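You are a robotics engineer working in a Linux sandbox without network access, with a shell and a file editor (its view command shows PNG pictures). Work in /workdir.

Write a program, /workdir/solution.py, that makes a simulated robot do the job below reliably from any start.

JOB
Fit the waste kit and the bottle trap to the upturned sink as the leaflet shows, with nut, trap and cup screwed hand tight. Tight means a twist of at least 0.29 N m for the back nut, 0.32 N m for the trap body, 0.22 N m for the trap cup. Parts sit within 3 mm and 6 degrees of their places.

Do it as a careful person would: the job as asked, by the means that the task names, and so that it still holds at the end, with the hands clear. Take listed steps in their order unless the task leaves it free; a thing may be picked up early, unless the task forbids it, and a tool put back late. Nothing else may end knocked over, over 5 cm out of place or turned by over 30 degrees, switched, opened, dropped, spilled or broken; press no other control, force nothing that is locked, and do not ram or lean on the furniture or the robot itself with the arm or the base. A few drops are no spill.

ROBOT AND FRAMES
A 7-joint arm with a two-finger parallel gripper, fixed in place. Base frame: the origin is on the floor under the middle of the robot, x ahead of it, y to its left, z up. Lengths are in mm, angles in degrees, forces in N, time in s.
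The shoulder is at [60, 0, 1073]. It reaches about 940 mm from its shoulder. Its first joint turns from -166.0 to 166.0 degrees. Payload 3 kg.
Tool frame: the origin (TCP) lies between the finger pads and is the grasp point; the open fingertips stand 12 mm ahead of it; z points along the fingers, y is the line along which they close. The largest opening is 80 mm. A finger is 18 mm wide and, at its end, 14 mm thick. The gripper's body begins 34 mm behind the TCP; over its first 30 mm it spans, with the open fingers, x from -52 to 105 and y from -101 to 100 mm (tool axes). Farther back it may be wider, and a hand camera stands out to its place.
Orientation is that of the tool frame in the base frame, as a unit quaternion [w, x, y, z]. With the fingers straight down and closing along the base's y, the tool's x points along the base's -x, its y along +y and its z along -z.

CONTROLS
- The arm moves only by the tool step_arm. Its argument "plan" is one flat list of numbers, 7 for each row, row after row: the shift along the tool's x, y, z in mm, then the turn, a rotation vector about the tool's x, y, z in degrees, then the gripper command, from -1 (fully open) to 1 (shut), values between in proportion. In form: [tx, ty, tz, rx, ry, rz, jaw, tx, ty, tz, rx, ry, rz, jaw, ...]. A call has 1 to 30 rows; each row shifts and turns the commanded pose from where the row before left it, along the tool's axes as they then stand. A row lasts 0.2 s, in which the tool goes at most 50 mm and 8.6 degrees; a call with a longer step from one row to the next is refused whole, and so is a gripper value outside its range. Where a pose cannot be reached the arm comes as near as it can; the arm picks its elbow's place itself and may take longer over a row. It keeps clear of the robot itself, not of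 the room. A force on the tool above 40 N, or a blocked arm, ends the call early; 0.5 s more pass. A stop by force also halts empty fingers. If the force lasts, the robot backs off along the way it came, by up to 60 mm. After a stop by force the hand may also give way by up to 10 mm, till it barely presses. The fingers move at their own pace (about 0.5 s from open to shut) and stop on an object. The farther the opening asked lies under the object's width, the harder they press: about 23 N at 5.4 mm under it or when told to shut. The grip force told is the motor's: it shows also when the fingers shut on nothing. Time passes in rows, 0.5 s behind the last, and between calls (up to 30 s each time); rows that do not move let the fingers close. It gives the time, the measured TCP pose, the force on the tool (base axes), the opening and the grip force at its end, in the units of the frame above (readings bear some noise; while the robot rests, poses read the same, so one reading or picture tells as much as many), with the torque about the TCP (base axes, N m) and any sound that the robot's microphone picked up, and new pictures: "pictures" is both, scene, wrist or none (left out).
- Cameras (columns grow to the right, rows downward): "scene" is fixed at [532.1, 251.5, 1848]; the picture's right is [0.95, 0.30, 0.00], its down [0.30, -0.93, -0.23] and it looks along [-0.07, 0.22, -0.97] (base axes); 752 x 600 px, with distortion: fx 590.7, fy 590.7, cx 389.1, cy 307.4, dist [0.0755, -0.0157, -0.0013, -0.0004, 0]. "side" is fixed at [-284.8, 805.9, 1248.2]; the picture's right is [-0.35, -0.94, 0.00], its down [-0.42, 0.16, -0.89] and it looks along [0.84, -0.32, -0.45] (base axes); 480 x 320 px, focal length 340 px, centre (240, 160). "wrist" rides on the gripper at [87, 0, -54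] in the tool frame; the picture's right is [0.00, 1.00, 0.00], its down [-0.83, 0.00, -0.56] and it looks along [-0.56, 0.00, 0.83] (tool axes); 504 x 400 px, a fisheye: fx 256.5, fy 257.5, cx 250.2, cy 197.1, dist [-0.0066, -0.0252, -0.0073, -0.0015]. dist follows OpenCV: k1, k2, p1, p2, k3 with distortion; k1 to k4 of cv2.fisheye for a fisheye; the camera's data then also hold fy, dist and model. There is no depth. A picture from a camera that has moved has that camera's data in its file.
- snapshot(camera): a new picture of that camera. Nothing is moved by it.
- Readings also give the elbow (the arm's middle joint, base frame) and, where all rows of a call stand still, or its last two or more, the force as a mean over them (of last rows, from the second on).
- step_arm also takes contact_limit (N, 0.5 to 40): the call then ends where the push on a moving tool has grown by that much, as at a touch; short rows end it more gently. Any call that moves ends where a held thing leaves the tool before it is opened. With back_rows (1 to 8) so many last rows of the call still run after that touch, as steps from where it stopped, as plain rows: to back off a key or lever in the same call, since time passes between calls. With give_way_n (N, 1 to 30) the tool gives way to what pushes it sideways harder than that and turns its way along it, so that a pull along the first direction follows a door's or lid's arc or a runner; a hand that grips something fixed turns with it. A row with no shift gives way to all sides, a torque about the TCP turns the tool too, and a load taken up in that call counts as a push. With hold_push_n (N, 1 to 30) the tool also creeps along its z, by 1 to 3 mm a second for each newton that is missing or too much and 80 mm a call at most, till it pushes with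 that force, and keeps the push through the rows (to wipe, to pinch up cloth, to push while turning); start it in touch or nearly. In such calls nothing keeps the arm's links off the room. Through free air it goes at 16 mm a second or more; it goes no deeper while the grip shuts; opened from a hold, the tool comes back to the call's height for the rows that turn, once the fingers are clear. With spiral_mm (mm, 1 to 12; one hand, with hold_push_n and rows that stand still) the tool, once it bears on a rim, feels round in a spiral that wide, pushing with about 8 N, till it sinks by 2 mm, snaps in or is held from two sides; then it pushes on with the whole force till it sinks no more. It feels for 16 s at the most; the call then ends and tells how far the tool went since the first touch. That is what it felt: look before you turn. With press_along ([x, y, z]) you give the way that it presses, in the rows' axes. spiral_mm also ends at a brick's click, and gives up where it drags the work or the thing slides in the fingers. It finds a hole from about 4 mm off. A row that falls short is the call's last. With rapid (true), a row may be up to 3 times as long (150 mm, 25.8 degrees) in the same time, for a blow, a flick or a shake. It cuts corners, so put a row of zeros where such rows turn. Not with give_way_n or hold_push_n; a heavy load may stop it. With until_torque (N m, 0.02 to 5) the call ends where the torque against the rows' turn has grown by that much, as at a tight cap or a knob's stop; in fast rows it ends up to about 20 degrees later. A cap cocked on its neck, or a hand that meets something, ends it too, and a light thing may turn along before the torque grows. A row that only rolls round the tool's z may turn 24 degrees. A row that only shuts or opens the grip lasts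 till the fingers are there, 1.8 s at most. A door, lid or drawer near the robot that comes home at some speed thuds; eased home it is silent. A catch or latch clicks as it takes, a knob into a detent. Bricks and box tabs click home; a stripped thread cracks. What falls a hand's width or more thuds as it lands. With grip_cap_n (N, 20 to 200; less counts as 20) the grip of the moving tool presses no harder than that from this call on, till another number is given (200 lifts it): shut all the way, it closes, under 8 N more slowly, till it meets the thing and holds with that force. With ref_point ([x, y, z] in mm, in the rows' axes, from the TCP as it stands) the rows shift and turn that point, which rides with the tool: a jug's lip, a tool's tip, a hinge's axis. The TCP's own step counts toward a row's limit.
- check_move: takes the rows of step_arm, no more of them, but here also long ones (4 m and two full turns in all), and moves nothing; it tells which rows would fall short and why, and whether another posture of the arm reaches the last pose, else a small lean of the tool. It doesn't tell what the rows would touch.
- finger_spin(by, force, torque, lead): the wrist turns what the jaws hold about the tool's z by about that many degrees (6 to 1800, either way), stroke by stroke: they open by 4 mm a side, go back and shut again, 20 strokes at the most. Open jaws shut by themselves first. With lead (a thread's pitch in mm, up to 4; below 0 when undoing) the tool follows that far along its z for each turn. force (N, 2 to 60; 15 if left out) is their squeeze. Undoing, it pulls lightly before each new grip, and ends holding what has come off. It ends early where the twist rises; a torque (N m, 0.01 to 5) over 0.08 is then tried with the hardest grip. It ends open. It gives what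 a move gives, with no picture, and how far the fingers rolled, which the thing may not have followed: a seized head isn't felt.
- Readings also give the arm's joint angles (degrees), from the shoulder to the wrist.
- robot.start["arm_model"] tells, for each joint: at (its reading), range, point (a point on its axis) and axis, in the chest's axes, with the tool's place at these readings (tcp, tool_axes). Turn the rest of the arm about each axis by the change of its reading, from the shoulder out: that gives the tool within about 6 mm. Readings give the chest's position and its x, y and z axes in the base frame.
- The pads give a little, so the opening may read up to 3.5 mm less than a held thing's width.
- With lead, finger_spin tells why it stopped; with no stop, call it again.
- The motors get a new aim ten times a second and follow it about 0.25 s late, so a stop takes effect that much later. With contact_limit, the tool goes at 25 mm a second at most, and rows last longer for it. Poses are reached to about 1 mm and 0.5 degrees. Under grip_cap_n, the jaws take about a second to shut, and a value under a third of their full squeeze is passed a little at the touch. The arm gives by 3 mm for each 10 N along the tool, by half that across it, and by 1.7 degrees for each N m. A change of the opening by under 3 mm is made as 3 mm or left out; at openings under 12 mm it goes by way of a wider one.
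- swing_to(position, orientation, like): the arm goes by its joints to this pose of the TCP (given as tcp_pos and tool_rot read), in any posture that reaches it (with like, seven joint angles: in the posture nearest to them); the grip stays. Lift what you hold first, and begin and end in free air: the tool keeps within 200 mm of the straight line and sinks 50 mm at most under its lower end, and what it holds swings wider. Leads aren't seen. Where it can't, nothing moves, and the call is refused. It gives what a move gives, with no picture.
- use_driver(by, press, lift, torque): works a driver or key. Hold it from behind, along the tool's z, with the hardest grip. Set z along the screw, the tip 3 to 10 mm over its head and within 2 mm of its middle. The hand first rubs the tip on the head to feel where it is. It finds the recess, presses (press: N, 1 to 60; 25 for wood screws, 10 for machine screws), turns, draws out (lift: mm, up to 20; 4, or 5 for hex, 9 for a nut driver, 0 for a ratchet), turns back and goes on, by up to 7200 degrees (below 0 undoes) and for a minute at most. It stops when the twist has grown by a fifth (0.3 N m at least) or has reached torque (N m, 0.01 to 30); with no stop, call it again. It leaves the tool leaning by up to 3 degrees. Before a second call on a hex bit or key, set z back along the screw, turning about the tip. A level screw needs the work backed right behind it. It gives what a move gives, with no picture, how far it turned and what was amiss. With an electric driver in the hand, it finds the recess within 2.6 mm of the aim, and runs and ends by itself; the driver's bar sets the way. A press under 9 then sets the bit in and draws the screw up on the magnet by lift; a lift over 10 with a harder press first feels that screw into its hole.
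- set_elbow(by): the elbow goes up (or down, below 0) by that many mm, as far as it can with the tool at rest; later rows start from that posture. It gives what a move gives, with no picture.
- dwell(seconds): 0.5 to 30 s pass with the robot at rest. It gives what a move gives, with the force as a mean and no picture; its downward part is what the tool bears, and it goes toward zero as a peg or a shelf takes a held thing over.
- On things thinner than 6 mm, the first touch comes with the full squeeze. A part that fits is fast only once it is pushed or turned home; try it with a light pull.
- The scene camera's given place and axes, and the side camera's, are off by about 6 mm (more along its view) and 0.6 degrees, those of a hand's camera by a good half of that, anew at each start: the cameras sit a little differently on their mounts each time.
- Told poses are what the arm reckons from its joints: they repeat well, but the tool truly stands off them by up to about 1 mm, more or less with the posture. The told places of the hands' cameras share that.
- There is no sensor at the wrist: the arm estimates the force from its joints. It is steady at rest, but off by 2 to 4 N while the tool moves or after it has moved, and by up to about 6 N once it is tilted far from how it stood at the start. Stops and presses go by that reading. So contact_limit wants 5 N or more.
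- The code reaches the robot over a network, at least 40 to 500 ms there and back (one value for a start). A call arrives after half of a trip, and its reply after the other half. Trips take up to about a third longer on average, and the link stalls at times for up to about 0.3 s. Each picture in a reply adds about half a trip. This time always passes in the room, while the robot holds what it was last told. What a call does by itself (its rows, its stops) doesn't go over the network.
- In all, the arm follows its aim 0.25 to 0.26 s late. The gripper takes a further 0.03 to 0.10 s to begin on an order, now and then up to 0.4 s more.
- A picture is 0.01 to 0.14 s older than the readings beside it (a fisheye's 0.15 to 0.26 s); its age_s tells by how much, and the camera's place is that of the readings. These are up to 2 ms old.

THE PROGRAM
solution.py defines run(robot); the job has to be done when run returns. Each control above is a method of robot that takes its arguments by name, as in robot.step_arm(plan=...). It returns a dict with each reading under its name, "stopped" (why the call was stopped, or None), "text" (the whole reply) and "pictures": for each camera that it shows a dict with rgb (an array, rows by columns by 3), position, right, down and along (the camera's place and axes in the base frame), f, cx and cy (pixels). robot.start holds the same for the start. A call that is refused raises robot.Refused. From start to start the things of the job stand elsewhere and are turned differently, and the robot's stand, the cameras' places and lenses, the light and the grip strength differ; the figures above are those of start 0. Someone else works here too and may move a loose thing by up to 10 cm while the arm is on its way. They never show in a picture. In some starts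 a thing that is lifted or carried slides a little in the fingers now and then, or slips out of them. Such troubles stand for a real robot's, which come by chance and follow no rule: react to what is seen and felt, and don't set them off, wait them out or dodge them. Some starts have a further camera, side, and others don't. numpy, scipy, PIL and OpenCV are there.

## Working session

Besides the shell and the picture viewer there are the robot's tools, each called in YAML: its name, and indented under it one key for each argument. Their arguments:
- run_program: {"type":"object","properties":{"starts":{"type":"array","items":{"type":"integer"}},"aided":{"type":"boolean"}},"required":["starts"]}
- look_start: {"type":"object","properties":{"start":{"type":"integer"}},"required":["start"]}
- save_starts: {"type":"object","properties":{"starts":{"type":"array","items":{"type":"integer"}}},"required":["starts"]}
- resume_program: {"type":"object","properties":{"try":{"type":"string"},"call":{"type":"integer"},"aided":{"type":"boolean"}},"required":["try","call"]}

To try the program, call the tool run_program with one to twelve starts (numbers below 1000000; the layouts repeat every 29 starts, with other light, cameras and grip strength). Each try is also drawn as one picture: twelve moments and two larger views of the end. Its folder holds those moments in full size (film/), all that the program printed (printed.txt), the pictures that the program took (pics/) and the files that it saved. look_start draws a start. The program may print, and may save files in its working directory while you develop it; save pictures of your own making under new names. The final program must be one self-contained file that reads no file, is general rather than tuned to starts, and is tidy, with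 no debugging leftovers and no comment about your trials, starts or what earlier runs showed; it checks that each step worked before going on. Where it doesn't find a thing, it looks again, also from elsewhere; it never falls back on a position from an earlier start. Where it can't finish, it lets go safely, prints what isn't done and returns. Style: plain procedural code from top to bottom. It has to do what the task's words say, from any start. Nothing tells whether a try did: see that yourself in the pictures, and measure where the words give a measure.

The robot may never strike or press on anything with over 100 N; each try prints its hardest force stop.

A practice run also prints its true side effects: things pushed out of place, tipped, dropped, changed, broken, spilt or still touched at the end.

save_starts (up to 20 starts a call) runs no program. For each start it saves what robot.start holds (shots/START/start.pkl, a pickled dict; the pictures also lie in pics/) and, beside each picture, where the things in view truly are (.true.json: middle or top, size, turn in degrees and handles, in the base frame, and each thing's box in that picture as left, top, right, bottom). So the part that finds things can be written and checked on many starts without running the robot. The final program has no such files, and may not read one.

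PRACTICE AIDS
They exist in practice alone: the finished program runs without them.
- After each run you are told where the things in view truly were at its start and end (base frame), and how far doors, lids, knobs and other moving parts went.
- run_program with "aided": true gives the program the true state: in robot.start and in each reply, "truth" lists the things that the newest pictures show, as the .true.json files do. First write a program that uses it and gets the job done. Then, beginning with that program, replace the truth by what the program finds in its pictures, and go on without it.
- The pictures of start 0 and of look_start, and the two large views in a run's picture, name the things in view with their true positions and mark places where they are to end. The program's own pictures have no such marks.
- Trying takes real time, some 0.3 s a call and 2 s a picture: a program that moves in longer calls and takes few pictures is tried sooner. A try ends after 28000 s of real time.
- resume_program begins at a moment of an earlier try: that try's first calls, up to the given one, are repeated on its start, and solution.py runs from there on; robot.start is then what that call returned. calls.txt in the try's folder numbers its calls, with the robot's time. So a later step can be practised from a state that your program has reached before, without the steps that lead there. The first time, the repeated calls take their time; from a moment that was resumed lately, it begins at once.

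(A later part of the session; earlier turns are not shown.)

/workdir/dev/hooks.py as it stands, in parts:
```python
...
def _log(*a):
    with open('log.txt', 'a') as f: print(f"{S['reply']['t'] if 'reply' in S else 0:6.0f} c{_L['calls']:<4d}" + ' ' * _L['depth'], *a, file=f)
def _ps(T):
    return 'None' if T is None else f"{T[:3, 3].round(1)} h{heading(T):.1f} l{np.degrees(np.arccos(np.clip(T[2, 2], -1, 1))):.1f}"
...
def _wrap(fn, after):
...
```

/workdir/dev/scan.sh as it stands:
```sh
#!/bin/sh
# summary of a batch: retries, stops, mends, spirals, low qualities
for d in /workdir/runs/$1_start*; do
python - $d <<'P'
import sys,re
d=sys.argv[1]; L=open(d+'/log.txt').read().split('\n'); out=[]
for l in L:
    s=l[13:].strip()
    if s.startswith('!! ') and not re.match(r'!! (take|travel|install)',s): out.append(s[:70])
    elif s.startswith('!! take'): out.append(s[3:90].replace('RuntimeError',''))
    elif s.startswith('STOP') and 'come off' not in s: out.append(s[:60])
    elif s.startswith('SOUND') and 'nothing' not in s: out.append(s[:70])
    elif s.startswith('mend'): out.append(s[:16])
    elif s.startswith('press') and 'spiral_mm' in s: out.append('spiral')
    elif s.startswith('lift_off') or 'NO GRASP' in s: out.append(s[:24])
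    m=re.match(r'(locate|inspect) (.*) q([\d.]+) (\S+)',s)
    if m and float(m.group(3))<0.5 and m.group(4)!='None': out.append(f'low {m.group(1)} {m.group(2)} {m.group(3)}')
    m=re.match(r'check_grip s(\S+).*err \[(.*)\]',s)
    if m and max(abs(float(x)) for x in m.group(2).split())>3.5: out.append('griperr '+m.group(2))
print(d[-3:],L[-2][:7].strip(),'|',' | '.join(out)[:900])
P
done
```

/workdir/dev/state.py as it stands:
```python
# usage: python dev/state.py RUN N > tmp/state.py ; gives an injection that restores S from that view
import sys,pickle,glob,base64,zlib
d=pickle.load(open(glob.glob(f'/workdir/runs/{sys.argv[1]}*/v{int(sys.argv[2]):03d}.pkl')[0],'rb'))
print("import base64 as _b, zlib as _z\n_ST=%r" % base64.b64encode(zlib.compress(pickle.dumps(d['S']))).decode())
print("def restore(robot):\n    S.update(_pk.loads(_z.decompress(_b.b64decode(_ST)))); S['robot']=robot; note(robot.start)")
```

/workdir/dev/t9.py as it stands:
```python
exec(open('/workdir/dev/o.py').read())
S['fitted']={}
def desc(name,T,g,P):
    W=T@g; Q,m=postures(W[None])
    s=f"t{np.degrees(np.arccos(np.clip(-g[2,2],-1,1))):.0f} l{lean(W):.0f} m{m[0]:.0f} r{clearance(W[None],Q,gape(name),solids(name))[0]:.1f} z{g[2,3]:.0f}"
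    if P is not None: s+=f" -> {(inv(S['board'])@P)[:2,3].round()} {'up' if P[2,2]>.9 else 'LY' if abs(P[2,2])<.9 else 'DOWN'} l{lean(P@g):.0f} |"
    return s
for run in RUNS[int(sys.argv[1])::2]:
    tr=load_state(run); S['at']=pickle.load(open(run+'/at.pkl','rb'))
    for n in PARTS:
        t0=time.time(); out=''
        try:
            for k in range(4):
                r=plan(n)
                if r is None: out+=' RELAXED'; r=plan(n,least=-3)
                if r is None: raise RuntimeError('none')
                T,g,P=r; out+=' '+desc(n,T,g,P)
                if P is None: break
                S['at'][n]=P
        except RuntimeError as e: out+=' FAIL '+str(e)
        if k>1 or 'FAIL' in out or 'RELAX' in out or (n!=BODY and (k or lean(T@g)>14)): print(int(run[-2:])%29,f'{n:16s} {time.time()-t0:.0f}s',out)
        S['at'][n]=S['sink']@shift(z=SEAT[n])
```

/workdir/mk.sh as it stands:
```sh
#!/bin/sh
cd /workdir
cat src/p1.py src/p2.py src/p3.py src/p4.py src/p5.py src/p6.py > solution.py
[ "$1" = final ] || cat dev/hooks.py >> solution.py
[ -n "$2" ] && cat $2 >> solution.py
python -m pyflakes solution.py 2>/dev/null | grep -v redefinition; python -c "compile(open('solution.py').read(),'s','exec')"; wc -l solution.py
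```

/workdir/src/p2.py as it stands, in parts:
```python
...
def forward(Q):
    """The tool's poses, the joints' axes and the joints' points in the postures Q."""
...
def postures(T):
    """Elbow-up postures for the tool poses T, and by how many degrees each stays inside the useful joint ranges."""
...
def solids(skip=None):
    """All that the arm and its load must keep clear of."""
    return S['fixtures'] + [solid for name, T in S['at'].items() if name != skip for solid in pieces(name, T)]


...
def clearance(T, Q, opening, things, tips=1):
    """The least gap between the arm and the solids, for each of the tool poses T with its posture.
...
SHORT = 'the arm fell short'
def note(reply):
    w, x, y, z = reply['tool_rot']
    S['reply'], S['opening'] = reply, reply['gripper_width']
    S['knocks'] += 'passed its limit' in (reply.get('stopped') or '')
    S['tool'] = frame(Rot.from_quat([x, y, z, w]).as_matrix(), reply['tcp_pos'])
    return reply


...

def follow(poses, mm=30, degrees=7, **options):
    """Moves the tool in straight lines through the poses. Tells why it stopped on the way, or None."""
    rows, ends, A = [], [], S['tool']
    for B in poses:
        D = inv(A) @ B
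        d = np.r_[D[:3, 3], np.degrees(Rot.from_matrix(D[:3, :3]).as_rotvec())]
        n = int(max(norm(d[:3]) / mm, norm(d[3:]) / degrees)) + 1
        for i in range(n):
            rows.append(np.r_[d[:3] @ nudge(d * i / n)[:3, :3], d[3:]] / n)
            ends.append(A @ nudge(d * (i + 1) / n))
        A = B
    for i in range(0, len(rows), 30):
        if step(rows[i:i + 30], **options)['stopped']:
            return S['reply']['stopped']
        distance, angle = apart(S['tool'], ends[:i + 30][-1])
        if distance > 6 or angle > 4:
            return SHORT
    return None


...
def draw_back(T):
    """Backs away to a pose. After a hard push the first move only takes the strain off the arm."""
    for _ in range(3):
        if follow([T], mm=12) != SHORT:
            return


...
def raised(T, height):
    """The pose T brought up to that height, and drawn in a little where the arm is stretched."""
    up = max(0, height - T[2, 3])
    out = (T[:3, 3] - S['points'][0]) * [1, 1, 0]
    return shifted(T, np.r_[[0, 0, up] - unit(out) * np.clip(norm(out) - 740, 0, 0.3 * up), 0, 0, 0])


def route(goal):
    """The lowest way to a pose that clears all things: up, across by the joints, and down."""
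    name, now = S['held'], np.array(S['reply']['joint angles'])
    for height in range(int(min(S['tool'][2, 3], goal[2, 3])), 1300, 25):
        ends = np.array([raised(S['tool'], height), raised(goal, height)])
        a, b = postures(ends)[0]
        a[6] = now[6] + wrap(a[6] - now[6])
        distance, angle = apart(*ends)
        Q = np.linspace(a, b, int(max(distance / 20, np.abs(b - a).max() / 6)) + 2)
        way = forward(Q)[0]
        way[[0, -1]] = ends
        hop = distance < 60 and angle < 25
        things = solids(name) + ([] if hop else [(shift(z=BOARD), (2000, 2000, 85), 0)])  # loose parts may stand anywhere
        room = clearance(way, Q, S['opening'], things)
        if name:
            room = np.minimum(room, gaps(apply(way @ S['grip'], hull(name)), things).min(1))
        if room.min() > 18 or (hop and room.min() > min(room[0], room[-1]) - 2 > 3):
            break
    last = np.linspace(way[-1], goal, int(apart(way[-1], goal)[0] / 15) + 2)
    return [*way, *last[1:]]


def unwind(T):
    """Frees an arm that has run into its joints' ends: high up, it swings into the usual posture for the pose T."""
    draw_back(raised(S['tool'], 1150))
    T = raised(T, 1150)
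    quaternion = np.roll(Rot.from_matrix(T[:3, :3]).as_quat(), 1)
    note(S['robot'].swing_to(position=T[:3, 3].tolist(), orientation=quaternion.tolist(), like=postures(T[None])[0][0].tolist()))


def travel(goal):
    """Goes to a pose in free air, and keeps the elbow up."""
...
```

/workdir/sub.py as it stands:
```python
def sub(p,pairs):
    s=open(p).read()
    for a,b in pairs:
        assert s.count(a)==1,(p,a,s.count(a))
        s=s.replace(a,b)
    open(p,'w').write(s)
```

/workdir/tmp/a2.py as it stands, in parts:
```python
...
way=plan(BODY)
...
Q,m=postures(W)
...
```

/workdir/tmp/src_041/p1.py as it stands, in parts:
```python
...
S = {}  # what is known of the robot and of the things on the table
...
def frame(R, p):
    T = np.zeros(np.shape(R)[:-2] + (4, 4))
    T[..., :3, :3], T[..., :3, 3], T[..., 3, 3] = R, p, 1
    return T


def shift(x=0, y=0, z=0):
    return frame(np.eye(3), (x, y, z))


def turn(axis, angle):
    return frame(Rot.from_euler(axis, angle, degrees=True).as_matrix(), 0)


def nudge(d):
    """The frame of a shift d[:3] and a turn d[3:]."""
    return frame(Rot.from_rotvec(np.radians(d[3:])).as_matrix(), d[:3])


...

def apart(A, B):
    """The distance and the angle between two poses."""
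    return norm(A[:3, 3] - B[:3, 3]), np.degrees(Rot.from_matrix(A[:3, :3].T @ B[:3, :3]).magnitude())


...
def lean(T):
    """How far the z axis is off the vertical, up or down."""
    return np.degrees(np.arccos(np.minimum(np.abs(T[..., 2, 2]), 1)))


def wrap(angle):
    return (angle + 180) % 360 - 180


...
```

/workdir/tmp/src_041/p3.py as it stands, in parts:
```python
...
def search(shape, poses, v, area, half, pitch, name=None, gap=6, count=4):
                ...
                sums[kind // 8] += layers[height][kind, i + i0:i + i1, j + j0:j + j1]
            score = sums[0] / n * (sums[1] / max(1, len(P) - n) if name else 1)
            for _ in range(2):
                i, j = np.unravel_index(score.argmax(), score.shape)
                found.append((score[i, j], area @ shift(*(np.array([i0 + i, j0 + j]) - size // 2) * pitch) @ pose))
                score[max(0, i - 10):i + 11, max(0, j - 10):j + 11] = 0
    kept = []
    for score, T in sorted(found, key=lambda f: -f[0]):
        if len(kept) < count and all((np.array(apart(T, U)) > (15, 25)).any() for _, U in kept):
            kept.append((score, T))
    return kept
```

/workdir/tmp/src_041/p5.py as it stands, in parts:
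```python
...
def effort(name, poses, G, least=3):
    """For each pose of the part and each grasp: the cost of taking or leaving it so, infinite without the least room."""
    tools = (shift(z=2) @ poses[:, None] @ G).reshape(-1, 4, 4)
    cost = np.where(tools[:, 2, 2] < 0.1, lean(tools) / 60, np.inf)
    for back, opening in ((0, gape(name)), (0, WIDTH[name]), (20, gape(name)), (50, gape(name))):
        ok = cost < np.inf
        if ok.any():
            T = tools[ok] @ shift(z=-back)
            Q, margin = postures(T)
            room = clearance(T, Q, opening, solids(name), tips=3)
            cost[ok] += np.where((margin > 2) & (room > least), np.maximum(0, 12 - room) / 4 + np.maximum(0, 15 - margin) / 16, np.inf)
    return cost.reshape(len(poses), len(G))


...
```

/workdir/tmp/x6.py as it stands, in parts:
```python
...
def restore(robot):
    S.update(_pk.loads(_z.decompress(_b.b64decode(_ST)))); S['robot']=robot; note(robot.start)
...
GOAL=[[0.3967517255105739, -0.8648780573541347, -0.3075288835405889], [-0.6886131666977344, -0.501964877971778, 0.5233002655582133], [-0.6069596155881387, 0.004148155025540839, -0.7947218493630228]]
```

```bash
cd /workdir && python - <<'E'
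from sub import sub
sub('src/p2.py',[('''def unwind(T):
    """Frees an arm that has run into its joints' ends: high up, it swings into the usual posture for the pose T."""
    draw_back(raised(S['tool'], 1150))
    T = raised(T, 1150)
    quaternion''','''def unwind(goal):
    """Frees an arm that has run into its joints' ends: it eases off them and swings into the usual posture, high over the goal."""
    draw_back(raised(S['tool'], 1100))
    now = np.array(S['reply']['joint angles'])
    follow(forward(np.linspace(now, np.clip(now, *S['range'] + [[10, 10, 10, 10, 10, 50, 10], [-10] * 7]), 10))[0][1:])
    draw_back(raised(S['tool'], 1100))
    T = raised(goal, 1100)
    quaternion'''),
('''    rows, ends, A = [], [], S['tool']
    for B in poses:
        D = inv(A) @ B
        d = np.r_[D[:3, 3], np.degrees(Rot.from_matrix(D[:3, :3]).as_rotvec())]
        n = int(max(norm(d[:3]) / mm, norm(d[3:]) / degrees)) + 1
        for i in range(n):
            rows.append(np.r_[d[:3] @ nudge(d * i / n)[:3, :3], d[3:]] / n)
            ends.append(A @ nudge(d * (i + 1) / n))
        A = B
    for i in''','''    ends = [T for A, B in zip([S['tool'], *poses], poses) for T in between(A, B, mm)]
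    rows = [offset(A, B) for A, B in zip([S['tool'], *ends], ends)]
    for i in'''),
('''def follow(poses, mm=30, degrees=7, **options):''','''def between(A, B, mm):
    """Poses on the straight line from A to B, no more than so many mm and 7 degrees apart."""
    d = offset(A, B)
    n = int(max(norm(d[:3]) / mm, norm(d[3:]) / 7)) + 1
    return [A @ nudge(d * (i + 1) / n) for i in range(n)]


def follow(poses, mm=30, **options):'''),
('''    name, now = S['held'], np.array(S['reply']['joint angles'])
    for height in range(int(min(S['tool'][2, 3], goal[2, 3])), 1300, 25):
        ends = np.array([raised(S['tool'], height), raised(goal, height)])
        a, b = postures(ends)[0]
        a[6] = now[6] + wrap(a[6] - now[6])
        distance''','''    name, rolls = S['held'], np.array([S['reply']['joint angles'][6], postures(goal[None])[0][0, 6]])
    for height in range(int(min(S['tool'][2, 3], goal[2, 3])), 1300, 25):
        ends = np.array([raised(S['tool'], height), raised(goal, height)])
        a, b = postures(ends)[0]
        wanted = rolls + wrap(np.array([a[6], b[6]]) - rolls)
        a[6], b[6] = np.clip(wanted, *S['range'][:, 6] + [10, -10])  # the hand rolls on its way up or down if the joint cannot
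        ends = ends @ [turn('z', a[6] - wanted[0]), turn('z', b[6] - wanted[1])]
        distance'''),
('''    last = np.linspace(way[-1], goal, int(apart(way[-1], goal)[0] / 15) + 2)
    return [*way, *last[1:]]''','''    return [*way, *between(way[-1], goal, 15)]''')])
sub('src/p1.py',[('''def apart(A, B):
    """The distance and the angle between two poses."""
    return norm(A[:3, 3] - B[:3, 3]), np.degrees(Rot.from_matrix(A[:3, :3].T @ B[:3, :3]).magnitude())
''','''def offset(A, B):
    """The shift and the turn, along A's axes, that lead from A to B."""
    return np.r_[(B[:3, 3] - A[:3, 3]) @ A[:3, :3], np.degrees(Rot.from_matrix(A[:3, :3].T @ B[:3, :3]).as_rotvec())]


def apart(A, B):
    """The distance and the angle between two poses."""
    return norm(offset(A, B).reshape(2, 3), axis=1)
''')])
sub('src/p3.py',[("(np.array(apart(T, U)) > (15, 25))","(apart(T, U) > (15, 25))")])
sub('src/p5.py',[('''            room = clearance(T, Q, opening, solids(name), tips=3)
            cost[ok] += np.where((margin > 2) & (room > least), np.maximum(0, 12 - room) / 4 + np.maximum(0, 15 - margin) / 16, np.inf)
''','''            room = clearance(T, Q, opening, solids(name), tips=3)
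            strain = np.maximum(0, 15 - margin) / 16 + np.maximum(0, 30 - Q[:, 5]) / 40  # a straight wrist may flip over
            cost[ok] += np.where((margin > 2) & (room > least), np.maximum(0, 12 - room) / 4 + strain, np.inf)
''')])
E
grep -n "degrees=" src/*.py | grep -v "degrees=True"
cat >> dev/hooks.py <<'E'
_wrap('unwind', lambda r,T: f"{np.round(S['reply']['joint angles'])} {S['reply']['stopped']}")
_follow = follow
def follow(*a, **k):
    r = _follow(*a, **k)
    if r == SHORT: _log('  short', np.round(S['reply']['joint angles']), _ps(S['tool']), '->', _ps(a[0][-1]))
    return r
E
python dev/state.py 041_start224 72 > tmp/x6.py; cat >> tmp/x6.py <<'E'
def st(*a): print(*a, np.round(S['reply']['joint angles']), _ps(S['tool']))
def run(robot):
    restore(robot)
    goal=shift(593.3,323.3,865)@frame(np.array(GOAL),0)
    travel(goal); st()
    print(open('log.txt').read())
E
OMP_NUM_THREADS=1 python tmp/a2.py | head -12; ./mk.sh dev tmp/x6.py
```

```text
None {'joint angles': [45.7, 30.8, -14.4, 118.0, 118.7, 15.6, 92.6]}
[622.1 310.  798.5] h-154.6 l172.9 [595.  264.6 818. ] h-99.2 l112.5
{'joint angles': [44.6, 35.4, -12.5, 112.1, 116.0, 14.5, 96.3]} [[-164.  -99. -164.    6. -164.  -33. -209.]
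 [ 164.   99.  164.  174.  164.  179.  119.]]
[620.2 307.7 995. ] h45.2 l140.7 [ 30.  12.   3. 125.  61.   9. 109.] 0
[621.7 315.9 995.5] h54.7 l141.0 [ 30.  13.   3. 124.  60.  10. 103.] 6
[623.  323.7 995.9] h64.2 l141.3 [ 30.  14.   3. 123.  58.  12.  97.] 12
[623.9 331.2 996.2] h73.4 l141.7 [ 30.  14.   3. 122.  57.  14.  91.] 18
[624.7 338.3 996.4] h82.3 l142.1 [ 30.  15.   3. 120.  55.  16.  85.] 24
[625.2 345.  996.5] h90.9 l142.5 [ 30.  15.   3. 119.  54.  18.  79.] 30
[625.5 351.4 996.5] h99.1 l143.0 [ 30.  16.   3. 118.  52.  20.  73.] 36
[625.6 357.4 996.3] h107.1 l143.6 [ 30.  16.   3. 117.  51.  21.  68.] 41
1554 solution.py
```

resume_program:
  try: "041_start224"
  call: 240
  aided: true

```text
start 224: the program crashed; ended at 789 s after 4 calls; force stops 0; side effects: ws trap is still touched; picture: runs/046_start224/film.png
truly, at the start (base frame, mm): rubber seal middle [78.0, 587.0, 762.0], turned -45.0 degrees; overflow collar middle [58.0, 822.0, 762.0], turned -6.0 degrees; slip washer middle [148.0, 658.0, 762.0], turned -45.0 degrees; dip tube middle [513.0, 204.0, 789.0], turned -158.0 degrees; cup seal middle [438.0, 226.0, 762.0], turned -45.0 degrees; back nut middle [-69.0, 688.0, 759.0], turned -174.0 degrees; trap body middle [663.0, 308.0, 779.0], turned -51.0 degrees; trap cup middle [465.0, 90.0, 777.0], turned 35.0 degrees
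truly, at the end (base frame, mm): rubber seal middle [319.0, 473.0, 861.0], turned -137.0 degrees; overflow collar middle [332.0, 460.0, 873.0], turned -45.0 degrees; slip washer middle [318.0, 474.0, 885.0], turned 48.0 degrees; dip tube middle [513.0, 204.0, 789.0], turned -158.0 degrees; cup seal middle [438.0, 226.0, 762.0], turned -45.0 degrees; back nut middle [318.0, 474.0, 894.0], turned -118.0 degrees; trap body middle [607.0, 314.0, 816.0], turned -16.0 degrees; trap cup middle [465.0, 90.0, 777.0], turned 35.0 degrees; upturned sink middle [321.0, 471.0, 835.0], turned -45.0 degrees; sink kit board middle [297.0, 453.0, 750.0], turned -45.0 degrees; sink leaflet middle [608.0, 671.0, 873.0], turned -55.0 degrees
[  28.   50.   11.   73.  -22.   94. -196.] [592.8 322.7 865.1] h59.9 l143.0
Traceback (most recent call last):
  File "solution.py", line 1553, in run
    print(open('log.txt').read())
          ~~~~^^^^^^^^^^^
FileNotFoundError: [Errno 2] No such file or directory: 'log.txt'
```

```bash
cd /workdir && python dev/state.py 041_start224 72 > tmp/x6.py; sed -n '/^def route/,/return \[\*way/p' tmp/src_041/p2.py | sed 's/def route/def route0/' >> tmp/x6.py; cat >> tmp/x6.py <<'E'
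GOAL=[[0.3967517255105739, -0.8648780573541347, -0.3075288835405889], [-0.6886131666977344, -0.501964877971778, 0.5233002655582133], [-0.6069596155881387, 0.004148155025540839, -0.7947218493630228]]
def st(*a): print(*a, np.round(S['reply']['joint angles']), _ps(S['tool']))
def run(robot):
    restore(robot)
    goal=shift(593.3,323.3,865)@frame(np.array(GOAL),0)
    st(follow(route0(goal)))
    unwind(goal); st()
    travel(goal); st()
    print(open('log.txt').read())
E
./mk.sh dev tmp/x6.py; (OMP_NUM_THREADS=1 python dev/t9.py 0 > tmp/t9a.txt 2>&1; OMP_NUM_THREADS=1 python dev/t9.py 1 > tmp/t9b.txt 2>&1) &
sleep 1
```

```text
1576 solution.py
```

resume_program:
  try: "041_start224"
  call: 240
  aided: true

```text
start 224: the program crashed; ended at 779 s after 7 calls; force stops 0; side effects: ws trap is still touched; picture: runs/047_start224/film.png
truly, at the start (base frame, mm): rubber seal middle [78.0, 587.0, 762.0], turned -45.0 degrees; overflow collar middle [58.0, 822.0, 762.0], turned -6.0 degrees; slip washer middle [148.0, 658.0, 762.0], turned -45.0 degrees; dip tube middle [513.0, 204.0, 789.0], turned -158.0 degrees; cup seal middle [438.0, 226.0, 762.0], turned -45.0 degrees; back nut middle [-69.0, 688.0, 759.0], turned -174.0 degrees; trap body middle [663.0, 308.0, 779.0], turned -51.0 degrees; trap cup middle [465.0, 90.0, 777.0], turned 35.0 degrees
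truly, at the end (base frame, mm): rubber seal middle [319.0, 473.0, 861.0], turned -137.0 degrees; overflow collar middle [332.0, 460.0, 873.0], turned -45.0 degrees; slip washer middle [318.0, 474.0, 885.0], turned 48.0 degrees; dip tube middle [513.0, 204.0, 789.0], turned -158.0 degrees; cup seal middle [438.0, 226.0, 762.0], turned -45.0 degrees; back nut middle [318.0, 474.0, 894.0], turned -118.0 degrees; trap body middle [789.0, 421.0, 1130.0], turned -57.0 degrees; trap cup middle [465.0, 90.0, 777.0], turned 35.0 degrees; sink leaflet middle [608.0, 671.0, 873.0], turned -55.0 degrees
the arm fell short [-12.  46.  52.  84. 164. -33. -50.] [623.4 332.1 972. ] h85.4 l140.6
Traceback (most recent call last):
  File "solution.py", line 1574, in run
    unwind(goal); st()
    ~~~~~~^^^^^^
  File "solution.py", line 1489, in w
    try: r = f(*a, **k)
             ~^^^^^^^^^
  File "solution.py", line 344, in unwind
    note(S['robot'].swing_to(position=T[:3, 3].tolist(), orientation=quaternion.tolist(), like=postures(T[None])[0][0].tolist()))
         ~~~~~~~~~~~~~~~~~~~^^^^^^^^^^^^^^^^^^^^^^^^^^^^^^^^^^^^^^^^^^^^^^^^^^^^^^^^^^^^^^^^^^^^^^^^^^^^^^^^^^^^^^^^^^^^^^^^^^^^
Refused: it found no way there; nothing moved
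```

```bash
cd /workdir && python - <<'E'
import re
s=open('src/p2.py').read()
a=s.index('def unwind'); 
s=s[:a]+'''def unwind(goal):
    """Frees an arm that has run into its joints' ends: it bends its wrist the usual way, and goes by its joints to high over the goal."""
    draw_back(raised(S['tool'], 1100))
    note(S['robot'].set_elbow(by=100))
    now, usual = np.array(S['reply']['joint angles']), postures(raised(goal, 1100)[None])[0][0]
    bent = np.r_[now[:5], max(now[5], 30), now[6]]
    way = forward(np.r_[np.linspace(now, bent, 10), np.linspace(bent, usual, 20)])[0]
    way[:, 2, 3] = np.maximum(way[:, 2, 3], S['tool'][2, 3])
    return follow(way)


def travel(goal):
    """Goes to a pose in free air, and keeps the elbow up."""
    why = follow(route(goal))
    if why == SHORT and unwind(goal) in (None, SHORT):
        why = follow(route(goal))
    if why:
        raise RuntimeError(why)
    if abs(S['reply']['joint angles'][2]) > 20 > lean(goal):
        note(S['robot'].set_elbow(by=100))
'''
open('src/p2.py','w').write(s)
E
./mk.sh dev tmp/x6.py; cat tmp/t9a.txt
```

```text
1575 solution.py
```

resume_program:
  try: "041_start224"
  call: 240
  aided: true

```text
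start 224: the program ran to its end; ended at 793 s after 8 calls; force stops 0; side effects: ws trap is still touched; picture: runs/048_start224/film.png
truly, at the start (base frame, mm): rubber seal middle [78.0, 587.0, 762.0], turned -45.0 degrees; overflow collar middle [58.0, 822.0, 762.0], turned -6.0 degrees; slip washer middle [148.0, 658.0, 762.0], turned -45.0 degrees; dip tube middle [513.0, 204.0, 789.0], turned -158.0 degrees; cup seal middle [438.0, 226.0, 762.0], turned -45.0 degrees; back nut middle [-69.0, 688.0, 759.0], turned -174.0 degrees; trap body middle [663.0, 308.0, 779.0], turned -51.0 degrees; trap cup middle [465.0, 90.0, 777.0], turned 35.0 degrees
truly, at the end (base frame, mm): rubber seal middle [319.0, 473.0, 861.0], turned -137.0 degrees; overflow collar middle [332.0, 460.0, 873.0], turned -45.0 degrees; slip washer middle [318.0, 474.0, 885.0], turned 48.0 degrees; dip tube middle [513.0, 204.0, 789.0], turned -158.0 degrees; cup seal middle [438.0, 226.0, 762.0], turned -45.0 degrees; back nut middle [318.0, 474.0, 894.0], turned -118.0 degrees; trap body middle [583.0, 314.0, 815.0], turned -138.0 degrees; trap cup middle [465.0, 90.0, 777.0], turned 35.0 degrees; upturned sink middle [321.0, 471.0, 835.0], turned -45.0 degrees; sink leaflet middle [608.0, 671.0, 873.0], turned -55.0 degrees; sink kit board middle [297.0, 453.0, 750.0], turned -45.0 degrees
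the arm fell short [-12.  46.  52.  84. 164. -33. -50.] [623.3 332.4 971.6] h85.5 l140.8
[ -10.   18.   35.   99.   28.   73. -106.] [ 592.7  321.6 1100. ] h-60.2 l142.5
[  -5.   37.   32.  107.   25.   48. -116.] [594.1 324.4 864.6] h-59.8 l142.6
   772 c2      short [-12.  46.  52.  84. 164. -33. -50.] [623.3 332.4 971.6] h85.5 l140.8 -> [593.3 323.3 865. ] h-60.1 l142.6
   773 c3       short [-12.  45.  52.  84. 164. -33. -50.] [623.3 332.1 974.5] h85.5 l140.8 -> [ 623.3  332.4 1100. ] h85.5 l140.8
   774 c4       short [-12.  45.  52.  84. 164. -33. -50.] [622.9 332.3 977.4] h85.5 l140.8 -> [ 623.3  332.4 1100. ] h85.5 l140.8
   774 c5       short [-12.  45.  52.  84. 164. -33. -50.] [622.7 332.1 979.3] h85.5 l140.8 -> [ 623.3  332.4 1100. ] h85.5 l140.8
   789 c8    unwind [ -10.   18.   35.   99.   28.   73. -106.] None v0
```

```bash
cd /workdir; sleep 200; cat tmp/t9a.txt tmp/t9b.txt; pgrep -f t9.py
```

```text
8 rubber seal      1s  t15 l15 m55 r2.2 z9
8 trap body        12s  t90 l8 m38 r15.5 z-34 -> [380.  60.] LY l9 | t60 l34 m6 r5.0 z47 -> [380.  60.] up l60 | t0 l0 m23 r77.0 z46
8 dip tube         3s  t75 l21 m5 r1.8 z37 -> [-320. -120.] up l75 | t0 l0 m19 r61.5 z36
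11 overflow collar  0s  t15 l15 m3 r5.4 z11
11 trap body        10s  t113 l3 m44 r20.8 z-38 -> [-380.  -40.] LY l27 | t75 l25 m19 r7.1 z45 -> [ 400. -120.] up l75 | t0 l0 m32 r43.6 z46
28 overflow collar  0s  t15 l15 m17 r3.0 z8
28 dip tube         2s  t38 l38 m16 r44.3 z39 -> [260.  40.] up l38 | t0 l0 m46 r11.3 z36
2 rubber seal      1s  t15 l15 m46 r1.6 z9
2 trap cup         1s  t15 l15 m10 r23.2 z10
12 rubber seal      1s  t15 l15 m47 r2.5 z9
12 trap body        11s  t98 l30 m37 r8.3 z-35 -> [300. 100.] LY l25 | t82 l8 m58 r16.4 z44 -> [-300.  120.] up l82 | t0 l0 m54 r60.0 z46
23 dip tube         3s  t23 l23 m45 r17.9 z39 -> [340. -20.] up l23 | t0 l0 m45 r34.9 z36
26 trap cup         1s  t0 l17 m41 r14.7 z8
10 back nut         2s  t38 l38 m3 r1.6 z10 -> [-380.  -40.] up l38 | t0 l0 m42 r2.0 z7
14 back nut         0s  t0 l20 m25 r3.1 z7
14 dip tube         3s  t8 l8 m17 r61.7 z37 -> [380. 120.] up l7 | t0 l0 m24 r61.5 z36
22 dip tube         3s  t90 l14 m22 r1.4 z33 -> [-400. -120.] up l90 | t0 l0 m56 r61.5 z36
0 slip washer      1s  t15 l15 m10 r1.8 z9
0 trap body        10s  t90 l24 m30 r2.6 z-34 -> [ 340. -120.] LY l22 | t82 l9 m53 r13.6 z44 -> [360. -40.] up l82 | t0 l0 m55 r34.4 z46
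9 slip washer      1s  t15 l15 m10 r2.1 z9
9 trap cup         1s  t0 l18 m36 r14.1 z8
19 overflow collar  0s  t15 l15 m15 r4.2 z8
19 trap cup         1s  t0 l19 m49 r14.1 z8
24 rubber seal      1s  t15 l15 m55 r1.4 z9
24 trap body        12s  t105 l20 m34 r11.8 z-37 -> [-380.  120.] LY l20 | t68 l29 m17 r6.0 z46 -> [-400.   40.] up l68 | t0 l0 m19 r77.0 z46
24 trap cup         8s  t53 l34 m14 r20.8 z10 -> [400. -20.] up l52 | t0 l0 m47 r21.0 z8
```

```bash
cd /workdir && ./mk.sh
```

```text
1542 solution.py
```

run_program:
  starts: [213,214,215,216,217,218,219,220,221,222,223,225]
  aided: true

```text
start 213: the program ran to its end; ended at 1193 s after 390 calls; force stops 0; side effects: none; picture: runs/049_start213/film.png
truly, at the start (base frame, mm): rubber seal middle [184.0, 622.0, 762.0], turned -45.0 degrees; overflow collar middle [89.0, 597.0, 762.0], turned -40.0 degrees; slip washer middle [255.0, 693.0, 762.0], turned -45.0 degrees; dip tube middle [598.0, 351.0, 789.0], turned -31.0 degrees; cup seal middle [544.0, 262.0, 762.0], turned -45.0 degrees; back nut middle [261.0, 851.0, 759.0], turned 72.0 degrees; trap body middle [744.0, 388.0, 771.0], turned -141.0 degrees; trap cup middle [568.0, 104.0, 777.0], turned -59.0 degrees
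truly, at the end (base frame, mm): rubber seal middle [424.0, 510.0, 861.0], turned 23.0 degrees; overflow collar middle [438.0, 497.0, 873.0], turned -46.0 degrees; dip tube middle [425.0, 511.0, 975.0], turned -62.0 degrees; cup seal middle [425.0, 510.0, 980.0], turned 14.0 degrees; back nut middle [425.0, 510.0, 894.0], turned 123.0 degrees; trap body middle [437.0, 500.0, 947.0], turned -42.0 degrees; trap cup middle [425.0, 510.0, 1007.0], turned 3.0 degrees

start 214: the program ran to its end; ended at 1277 s after 448 calls; force stops 0; side effects: none; picture: runs/049_start214/film.png
truly, at the start (base frame, mm): rubber seal middle [148.0, 658.0, 762.0], turned -45.0 degrees; overflow collar middle [62.0, 829.0, 762.0], turned -35.0 degrees; slip washer middle [219.0, 728.0, 762.0], turned -45.0 degrees; dip tube middle [676.0, 211.0, 789.0], turned 133.0 degrees; cup seal middle [509.0, 297.0, 762.0], turned -45.0 degrees; back nut middle [3.0, 711.0, 759.0], turned -23.0 degrees; trap body middle [695.0, 444.0, 775.0], turned 116.0 degrees; trap cup middle [590.0, 354.0, 777.0], turned -160.0 degrees
truly, at the end (base frame, mm): rubber seal middle [388.0, 544.0, 861.0], turned -162.0 degrees; overflow collar middle [401.0, 531.0, 873.0], turned -45.0 degrees; slip washer middle [388.0, 543.0, 885.0], turned -163.0 degrees; dip tube middle [387.0, 544.0, 974.0], turned -168.0 degrees; cup seal middle [388.0, 544.0, 980.0], turned 22.0 degrees; back nut middle [388.0, 544.0, 894.0], turned -56.0 degrees; trap body middle [399.0, 533.0, 946.0], turned -45.0 degrees; trap cup middle [388.0, 544.0, 1007.0], turned 170.0 degrees
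back nut: the back nut is no longer where it was
trap cup: stopped in row 4: the held thing left the tool; the commanded pose is now the measured one

start 215: the program ran to its end; ended at 1147 s after 387 calls; force stops 0; side effects: none; picture: runs/049_start215/film.png
truly, at the start (base frame, mm): rubber seal middle [148.0, 516.0, 762.0], turned -45.0 degrees; overflow collar middle [199.0, 721.0, 762.0], turned -158.0 degrees; slip washer middle [219.0, 587.0, 762.0], turned -45.0 degrees; dip tube middle [748.0, 143.0, 789.0], turned -17.0 degrees; cup seal middle [509.0, 156.0, 762.0], turned -45.0 degrees; back nut middle [314.0, 670.0, 757.0], turned 164.0 degrees; trap body middle [719.0, 280.0, 775.0], turned 116.0 degrees; trap cup middle [641.0, 98.0, 777.0], turned 150.0 degrees; upturned sink middle [391.0, 401.0, 835.0], turned -45.0 degrees; sink kit board middle [368.0, 382.0, 750.0], turned -45.0 degrees
truly, at the end (base frame, mm): rubber seal middle [388.0, 404.0, 861.0], turned -168.0 degrees; overflow collar middle [400.0, 390.0, 873.0], turned -45.0 degrees; slip washer middle [388.0, 403.0, 885.0], turned 76.0 degrees; dip tube middle [388.0, 404.0, 974.0], turned 103.0 degrees; cup seal middle [388.0, 403.0, 980.0], turned 44.0 degrees; back nut middle [388.0, 403.0, 894.0], turned 37.0 degrees; trap body middle [399.0, 392.0, 946.0], turned -43.0 degrees; trap cup middle [388.0, 403.0, 1007.0], turned -87.0 degrees

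start 216: the program ran to its end; ended at 1038 s after 341 calls; force stops 0; side effects: none; picture: runs/049_start216/film.png
truly, at the start (base frame, mm): rubber seal middle [254.0, 622.0, 762.0], turned -45.0 degrees; overflow collar middle [230.0, 747.0, 762.0], turned 162.0 degrees; slip washer middle [325.0, 693.0, 762.0], turned -45.0 degrees; dip tube middle [856.0, 275.0, 789.0], turned 170.0 degrees; cup seal middle [615.0, 262.0, 762.0], turned -45.0 degrees; back nut middle [163.0, 600.0, 759.0], turned -127.0 degrees; trap body middle [742.0, 408.0, 779.0], turned 65.0 degrees; trap cup middle [767.0, 169.0, 777.0], turned 57.0 degrees
truly, at the end (base frame, mm): rubber seal middle [494.0, 509.0, 861.0], turned 14.0 degrees; overflow collar middle [507.0, 495.0, 873.0], turned -45.0 degrees; slip washer middle [494.0, 508.0, 885.0], turned -165.0 degrees; dip tube middle [494.0, 509.0, 974.0], turned 108.0 degrees; cup seal middle [494.0, 509.0, 980.0], turned 10.0 degrees; back nut middle [494.0, 509.0, 894.0], turned -136.0 degrees; trap body middle [505.0, 498.0, 946.0], turned -45.0 degrees; trap cup middle [494.0, 509.0, 1007.0], turned 177.0 degrees

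start 217: the program ran to its end; ended at 1606 s after 497 calls; force stops 0; side effects: none; picture: runs/049_start217/film.png
truly, at the start (base frame, mm): rubber seal middle [219.0, 587.0, 762.0], turned -45.0 degrees; overflow collar middle [195.0, 738.0, 762.0], turned 126.0 degrees; slip washer middle [290.0, 658.0, 762.0], turned -45.0 degrees; dip tube middle [822.0, 260.0, 789.0], turned -112.0 degrees; cup seal middle [580.0, 226.0, 762.0], turned -45.0 degrees; back nut middle [69.0, 714.0, 757.0], turned 37.0 degrees; trap body middle [776.0, 160.0, 775.0], turned 159.0 degrees; trap cup middle [609.0, 88.0, 777.0], turned -61.0 degrees; upturned sink middle [462.0, 471.0, 835.0], turned -45.0 degrees; sink kit board middle [438.0, 453.0, 750.0], turned -45.0 degrees
truly, at the end (base frame, mm): rubber seal middle [456.0, 474.0, 861.0], turned 15.0 degrees; overflow collar middle [469.0, 462.0, 873.0], turned -45.0 degrees; slip washer middle [458.0, 473.0, 885.0], turned -162.0 degrees; dip tube middle [457.0, 474.0, 974.0], turned -147.0 degrees; cup seal middle [458.0, 474.0, 980.0], turned 2.0 degrees; back nut middle [457.0, 474.0, 894.0], turned -3.0 degrees; trap body middle [468.0, 462.0, 946.0], turned -45.0 degrees; trap cup middle [457.0, 474.0, 1007.0], turned 58.0 degrees
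trap body: something is in the way to the trap body
trap body: stopped in row 11: the held thing left the tool; the commanded pose is now the measured one
dip tube: stopped in row 4: the held thing left the tool; the commanded pose is now the measured one

start 218: the program ran to its end; ended at 1164 s after 394 calls; force stops 0; side effects: none; picture: runs/049_start218/film.png
truly, at the start (base frame, mm): rubber seal middle [290.0, 516.0, 762.0], turned -45.0 degrees; overflow collar middle [286.0, 699.0, 762.0], turned 51.0 degrees; slip washer middle [360.0, 587.0, 762.0], turned -45.0 degrees; dip tube middle [855.0, 148.0, 789.0], turned 120.0 degrees; cup seal middle [650.0, 156.0, 762.0], turned -45.0 degrees; back nut middle [127.0, 608.0, 759.0], turned 36.0 degrees; trap body middle [760.0, 234.0, 780.0], turned 30.0 degrees; trap cup middle [748.0, 58.0, 777.0], turned -29.0 degrees; upturned sink middle [533.0, 401.0, 835.0], turned -45.0 degrees; sink kit board middle [509.0, 382.0, 750.0], turned -45.0 degrees
truly, at the end (base frame, mm): rubber seal middle [529.0, 402.0, 861.0], turned 15.0 degrees; overflow collar middle [543.0, 389.0, 873.0], turned -45.0 degrees; slip washer middle [531.0, 401.0, 885.0], turned 21.0 degrees; dip tube middle [530.0, 402.0, 974.0], turned 92.0 degrees; cup seal middle [530.0, 401.0, 980.0], turned -16.0 degrees; back nut middle [530.0, 402.0, 894.0], turned -72.0 degrees; trap body middle [541.0, 391.0, 946.0], turned -45.0 degrees; trap cup middle [530.0, 402.0, 1007.0], turned 92.0 degrees
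overflow collar: the overflow collar is not in the fingers

start 219: the program ran to its end; ended at 1014 s after 336 calls; force stops 0; side effects: none; picture: runs/049_start219/film.png
truly, at the start (base frame, mm): rubber seal middle [184.0, 622.0, 762.0], turned -45.0 degrees; overflow collar middle [31.0, 641.0, 762.0], turned -71.0 degrees; slip washer middle [254.0, 693.0, 762.0], turned -45.0 degrees; dip tube middle [378.0, 305.0, 789.0], turned 53.0 degrees; cup seal middle [544.0, 262.0, 762.0], turned -45.0 degrees; back nut middle [249.0, 422.0, 759.0], turned -117.0 degrees; trap body middle [784.0, 201.0, 772.0], turned -18.0 degrees; trap cup middle [632.0, 317.0, 777.0], turned 77.0 degrees; upturned sink middle [426.0, 507.0, 835.0], turned -45.0 degrees; sink kit board middle [403.0, 488.0, 750.0], turned -45.0 degrees
truly, at the end (base frame, mm): rubber seal middle [425.0, 508.0, 861.0], turned -165.0 degrees; overflow collar middle [437.0, 495.0, 873.0], turned -45.0 degrees; dip tube middle [424.0, 509.0, 974.0], turned 111.0 degrees; cup seal middle [425.0, 508.0, 980.0], turned 13.0 degrees; back nut middle [424.0, 509.0, 894.0], turned -65.0 degrees; trap body middle [435.0, 497.0, 946.0], turned -46.0 degrees; trap cup middle [424.0, 509.0, 1007.0], turned 48.0 degrees

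start 220: the program ran to its end; ended at 1026 s after 331 calls; force stops 0; side effects: none; picture: runs/049_start220/film.png
truly, at the start (base frame, mm): rubber seal middle [254.0, 552.0, 762.0], turned -45.0 degrees; overflow collar middle [192.0, 765.0, 761.0], turned 111.0 degrees; slip washer middle [325.0, 622.0, 762.0], turned -45.0 degrees; dip tube middle [660.0, 130.0, 789.0], turned 99.0 degrees; cup seal middle [615.0, 191.0, 762.0], turned -45.0 degrees; back nut middle [229.0, 461.0, 759.0], turned 151.0 degrees; trap body middle [711.0, 37.0, 776.0], turned -24.0 degrees; trap cup middle [435.0, 255.0, 777.0], turned -170.0 degrees
truly, at the end (base frame, mm): rubber seal middle [494.0, 438.0, 861.0], turned -161.0 degrees; overflow collar middle [507.0, 426.0, 873.0], turned -46.0 degrees; slip washer middle [495.0, 437.0, 885.0], turned -165.0 degrees; dip tube middle [494.0, 437.0, 974.0], turned -144.0 degrees; cup seal middle [494.0, 437.0, 980.0], turned 12.0 degrees; back nut middle [495.0, 437.0, 894.0], turned -126.0 degrees; trap body middle [506.0, 426.0, 946.0], turned -45.0 degrees; trap cup middle [495.0, 437.0, 1007.0], turned -169.0 degrees

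start 221: the program ran to its end; ended at 1203 s after 380 calls; force stops 0; side effects: none; picture: runs/049_start221/film.png
truly, at the start (base frame, mm): rubber seal middle [290.0, 445.0, 762.0], turned -45.0 degrees; overflow collar middle [289.0, 588.0, 762.0], turned -135.0 degrees; slip washer middle [361.0, 516.0, 762.0], turned -45.0 degrees; dip tube middle [713.0, 122.0, 789.0], turned -72.0 degrees; cup seal middle [651.0, 85.0, 762.0], turned -45.0 degrees; back nut middle [137.0, 574.0, 756.0], turned 67.0 degrees; trap body middle [784.0, 201.0, 780.0], turned -168.0 degrees; trap cup middle [750.0, -44.0, 777.0], turned -119.0 degrees
truly, at the end (base frame, mm): rubber seal middle [529.0, 330.0, 861.0], turned 18.0 degrees; overflow collar middle [543.0, 316.0, 873.0], turned -45.0 degrees; dip tube middle [530.0, 330.0, 974.0], turned -133.0 degrees; cup seal middle [530.0, 330.0, 980.0], turned -16.0 degrees; back nut middle [530.0, 330.0, 894.0], turned -7.0 degrees; trap body middle [541.0, 319.0, 946.0], turned -45.0 degrees; trap cup middle [530.0, 330.0, 1007.0], turned -87.0 degrees

start 222: the program ran to its end; ended at 1018 s after 347 calls; force stops 0; side effects: none; picture: runs/049_start222/film.png
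truly, at the start (base frame, mm): rubber seal middle [219.0, 658.0, 762.0], turned -45.0 degrees; overflow collar middle [144.0, 806.0, 762.0], turned -44.0 degrees; slip washer middle [290.0, 728.0, 762.0], turned -45.0 degrees; dip tube middle [791.0, 316.0, 789.0], turned -127.0 degrees; cup seal middle [580.0, 297.0, 762.0], turned -45.0 degrees; back nut middle [259.0, 489.0, 759.0], turned -157.0 degrees; trap body middle [675.0, 382.0, 780.0], turned 57.0 degrees; trap cup middle [713.0, 156.0, 774.0], turned 23.0 degrees; upturned sink middle [462.0, 542.0, 835.0], turned -45.0 degrees; sink kit board middle [438.0, 523.0, 750.0], turned -45.0 degrees
truly, at the end (base frame, mm): rubber seal middle [460.0, 543.0, 861.0], turned 13.0 degrees; overflow collar middle [473.0, 530.0, 873.0], turned -46.0 degrees; slip washer middle [460.0, 544.0, 885.0], turned -162.0 degrees; dip tube middle [461.0, 543.0, 974.0], turned -69.0 degrees; cup seal middle [460.0, 544.0, 980.0], turned 12.0 degrees; back nut middle [460.0, 543.0, 894.0], turned -102.0 degrees; trap body middle [471.0, 532.0, 946.0], turned -46.0 degrees; trap cup middle [460.0, 543.0, 1007.0], turned 82.0 degrees

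start 223: the program ran to its end; ended at 1244 s after 363 calls; force stops 0; side effects: none; picture: runs/049_start223/film.png
truly, at the start (base frame, mm): rubber seal middle [254.0, 622.0, 762.0], turned -45.0 degrees; overflow collar middle [198.0, 804.0, 762.0], turned -44.0 degrees; slip washer middle [325.0, 693.0, 762.0], turned -45.0 degrees; dip tube middle [677.0, 148.0, 789.0], turned -96.0 degrees; cup seal middle [615.0, 262.0, 762.0], turned -45.0 degrees; back nut middle [146.0, 682.0, 759.0], turned -127.0 degrees; trap body middle [505.0, 247.0, 779.0], turned 105.0 degrees; trap cup middle [770.0, 166.0, 777.0], turned 135.0 degrees; upturned sink middle [497.0, 507.0, 835.0], turned -45.0 degrees; sink kit board middle [474.0, 488.0, 750.0], turned -45.0 degrees
truly, at the end (base frame, mm): rubber seal middle [495.0, 508.0, 861.0], turned 19.0 degrees; overflow collar middle [508.0, 496.0, 873.0], turned -46.0 degrees; slip washer middle [494.0, 510.0, 885.0], turned -137.0 degrees; dip tube middle [495.0, 509.0, 974.0], turned 25.0 degrees; cup seal middle [495.0, 508.0, 980.0], turned 6.0 degrees; back nut middle [495.0, 509.0, 894.0], turned 165.0 degrees; trap body middle [506.0, 498.0, 946.0], turned -46.0 degrees; trap cup middle [495.0, 509.0, 1007.0], turned -93.0 degrees
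slip washer: stopped in row 3: the held thing left the tool; the commanded pose is now the measured one
trap cup: the trap cup is no longer where it was

start 225: the program ran to its end; ended at 1174 s after 371 calls; force stops 0; side effects: none; picture: runs/049_start225/film.png
truly, at the start (base frame, mm): rubber seal middle [325.0, 622.0, 762.0], turned -45.0 degrees; overflow collar middle [273.0, 697.0, 762.0], turned 41.0 degrees; slip washer middle [396.0, 693.0, 762.0], turned -45.0 degrees; dip tube middle [844.0, 73.0, 757.0], turned -138.0 degrees; cup seal middle [686.0, 262.0, 762.0], turned -45.0 degrees; back nut middle [380.0, 447.0, 759.0], turned 180.0 degrees; trap body middle [568.0, 258.0, 779.0], turned -19.0 degrees; trap cup middle [671.0, 154.0, 777.0], turned 154.0 degrees
truly, at the end (base frame, mm): rubber seal middle [565.0, 508.0, 861.0], turned -161.0 degrees; overflow collar middle [578.0, 495.0, 873.0], turned -45.0 degrees; slip washer middle [564.0, 508.0, 885.0], turned -148.0 degrees; dip tube middle [565.0, 508.0, 974.0], turned -110.0 degrees; cup seal middle [565.0, 508.0, 980.0], turned 40.0 degrees; back nut middle [565.0, 508.0, 894.0], turned -136.0 degrees; trap body middle [576.0, 497.0, 946.0], turned -44.0 degrees; trap cup middle [565.0, 508.0, 1007.0], turned -91.0 degrees
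```

```bash
cd /workdir; dev/scan.sh 049; grep -h "short \[\|unwind" runs/049*/log.txt | cut -c1-200
```

```text
213 1193 | griperr  9.1  3.6 -7.3 | griperr  1.7 10.7 -7.2 | griperr  1.5 10.1 -7.2 | mend rubber seal | mend back nut v5 | mend trap body v
214 1277 | mend rubber seal | take back nut:  the back nut is no longer where it was q 0.68 w 73.3 v46 | mend trap body v | STOP stopped in row 4: the held thing left the tool; the com | take trap cup:  stopped in row 4: the held thing left the tool; the command
215 1147 | mend slip washer | low inspect dip tube 0.48
216 1038 | 
217 1606 | mend back nut v4 | take trap body:  something is in the way to the trap body q 0.67 w 64.6 v53 | STOP stopped in row 11: the held thing left the tool; the co | STOP stopped in row 4: the held thing left the tool; the com | take dip tube:  stopped in row 4: the held thing left the tool; the command
218 1164 | mend rubber seal | STOP stopped in row 1: the held thing left the tool; the com | !! check_grip : RuntimeError the overflow collar is not in the fingers | take overflow collar:  the overflow collar is not in the fingers q 0.87 w 0
219 1014 | mend rubber seal
220 1026 | 
221 1203 | mend rubber seal | mend back nut v5 | mend cup seal v8
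222 1018 | mend rubber seal | mend trap body v
223 1244 | STOP stopped in row 3: the held thing left the tool; the com | mend trap body v | take trap cup:  the trap cup is no longer where it was q 0.64 w 73.5 v81
225 1174 | mend rubber seal
   958 c320      short [ 42.  16.  13. 104.  -4.  60. -62.] [ 424.5  511.1 1031.2] h-60.3 l179.6 -> [ 424.3  511.5 1042. ] h-60.3 l179.6
   902 c310      short [ 22.  -3.  28. 128.   1.  55. -55.] [ 386.4  403.6 1033.4] h-74.8 l179.4 -> [ 387.7  404.  1042. ] h-74.8 l179.4
   818 c271      short [ 53.  23.  -4.  93.   2.  64. -56.] [ 493.8  510.4 1031.2] h-75.3 l179.4 -> [ 494.   510.7 1042. ] h-75.3 l179.4
  1360 c426      short [ 31.  14.  20. 108.  -4.  58. -52.] [ 457.4  472.5 1031. ] h-75.2 l178.1 -> [ 457.6  473.6 1042. ] h-75.2 l178.1
   942 c326      short [ 22.  15.  20. 106.  -5.  60. -61.] [ 529.8  402.7 1032.1] h-74.8 l179.6 -> [ 529.9  403.3 1042. ] h-74.8 l179.3
   795 c268      short [ 23.  18.  34. 105. -10.  60. -59.] [ 423.6  508.6 1032.2] h-59.9 l178.6 -> [ 423.5  509.5 1042. ] h-59.9 l178.6
   798 c263      short [ 28.  14.  19. 107.  -5.  59. -56.] [ 493.2  436.8 1031.2] h-75.5 l179.5 -> [ 493.2  437.6 1042. ] h-75.6 l179.3
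   920 c291      short [ 20.   6.  15. 117.  -1.  57. -54.] [ 529.7  328.9 1032.8] h-89.8 l179.4 -> [ 529.6  329.7 1042. ] h-89.8 l179.4
   796 c276      short [ 57.  24.  -4.  92.   3.  64. -67.] [ 459.8  544.  1031.3] h-60.5 l179.1 -> [ 460.6  545.5 1042. ] h-60.5 l179.1
   903 c266      short [ 46.  23.   4.  93.  -1.  64. -54.] [ 494.3  510.2 1030.1] h-75.6 l179.6 -> [ 495.9  509.2 1042. ] h-75.6 l179.1
   953 c303      short [ 34.  34.  15.  77.  -9.  70. -55.] [ 565.2  509.4 1031.5] h-75.3 l179.8 -> [ 565.7  508.6 1042. ] h-75.0 l179.5
```

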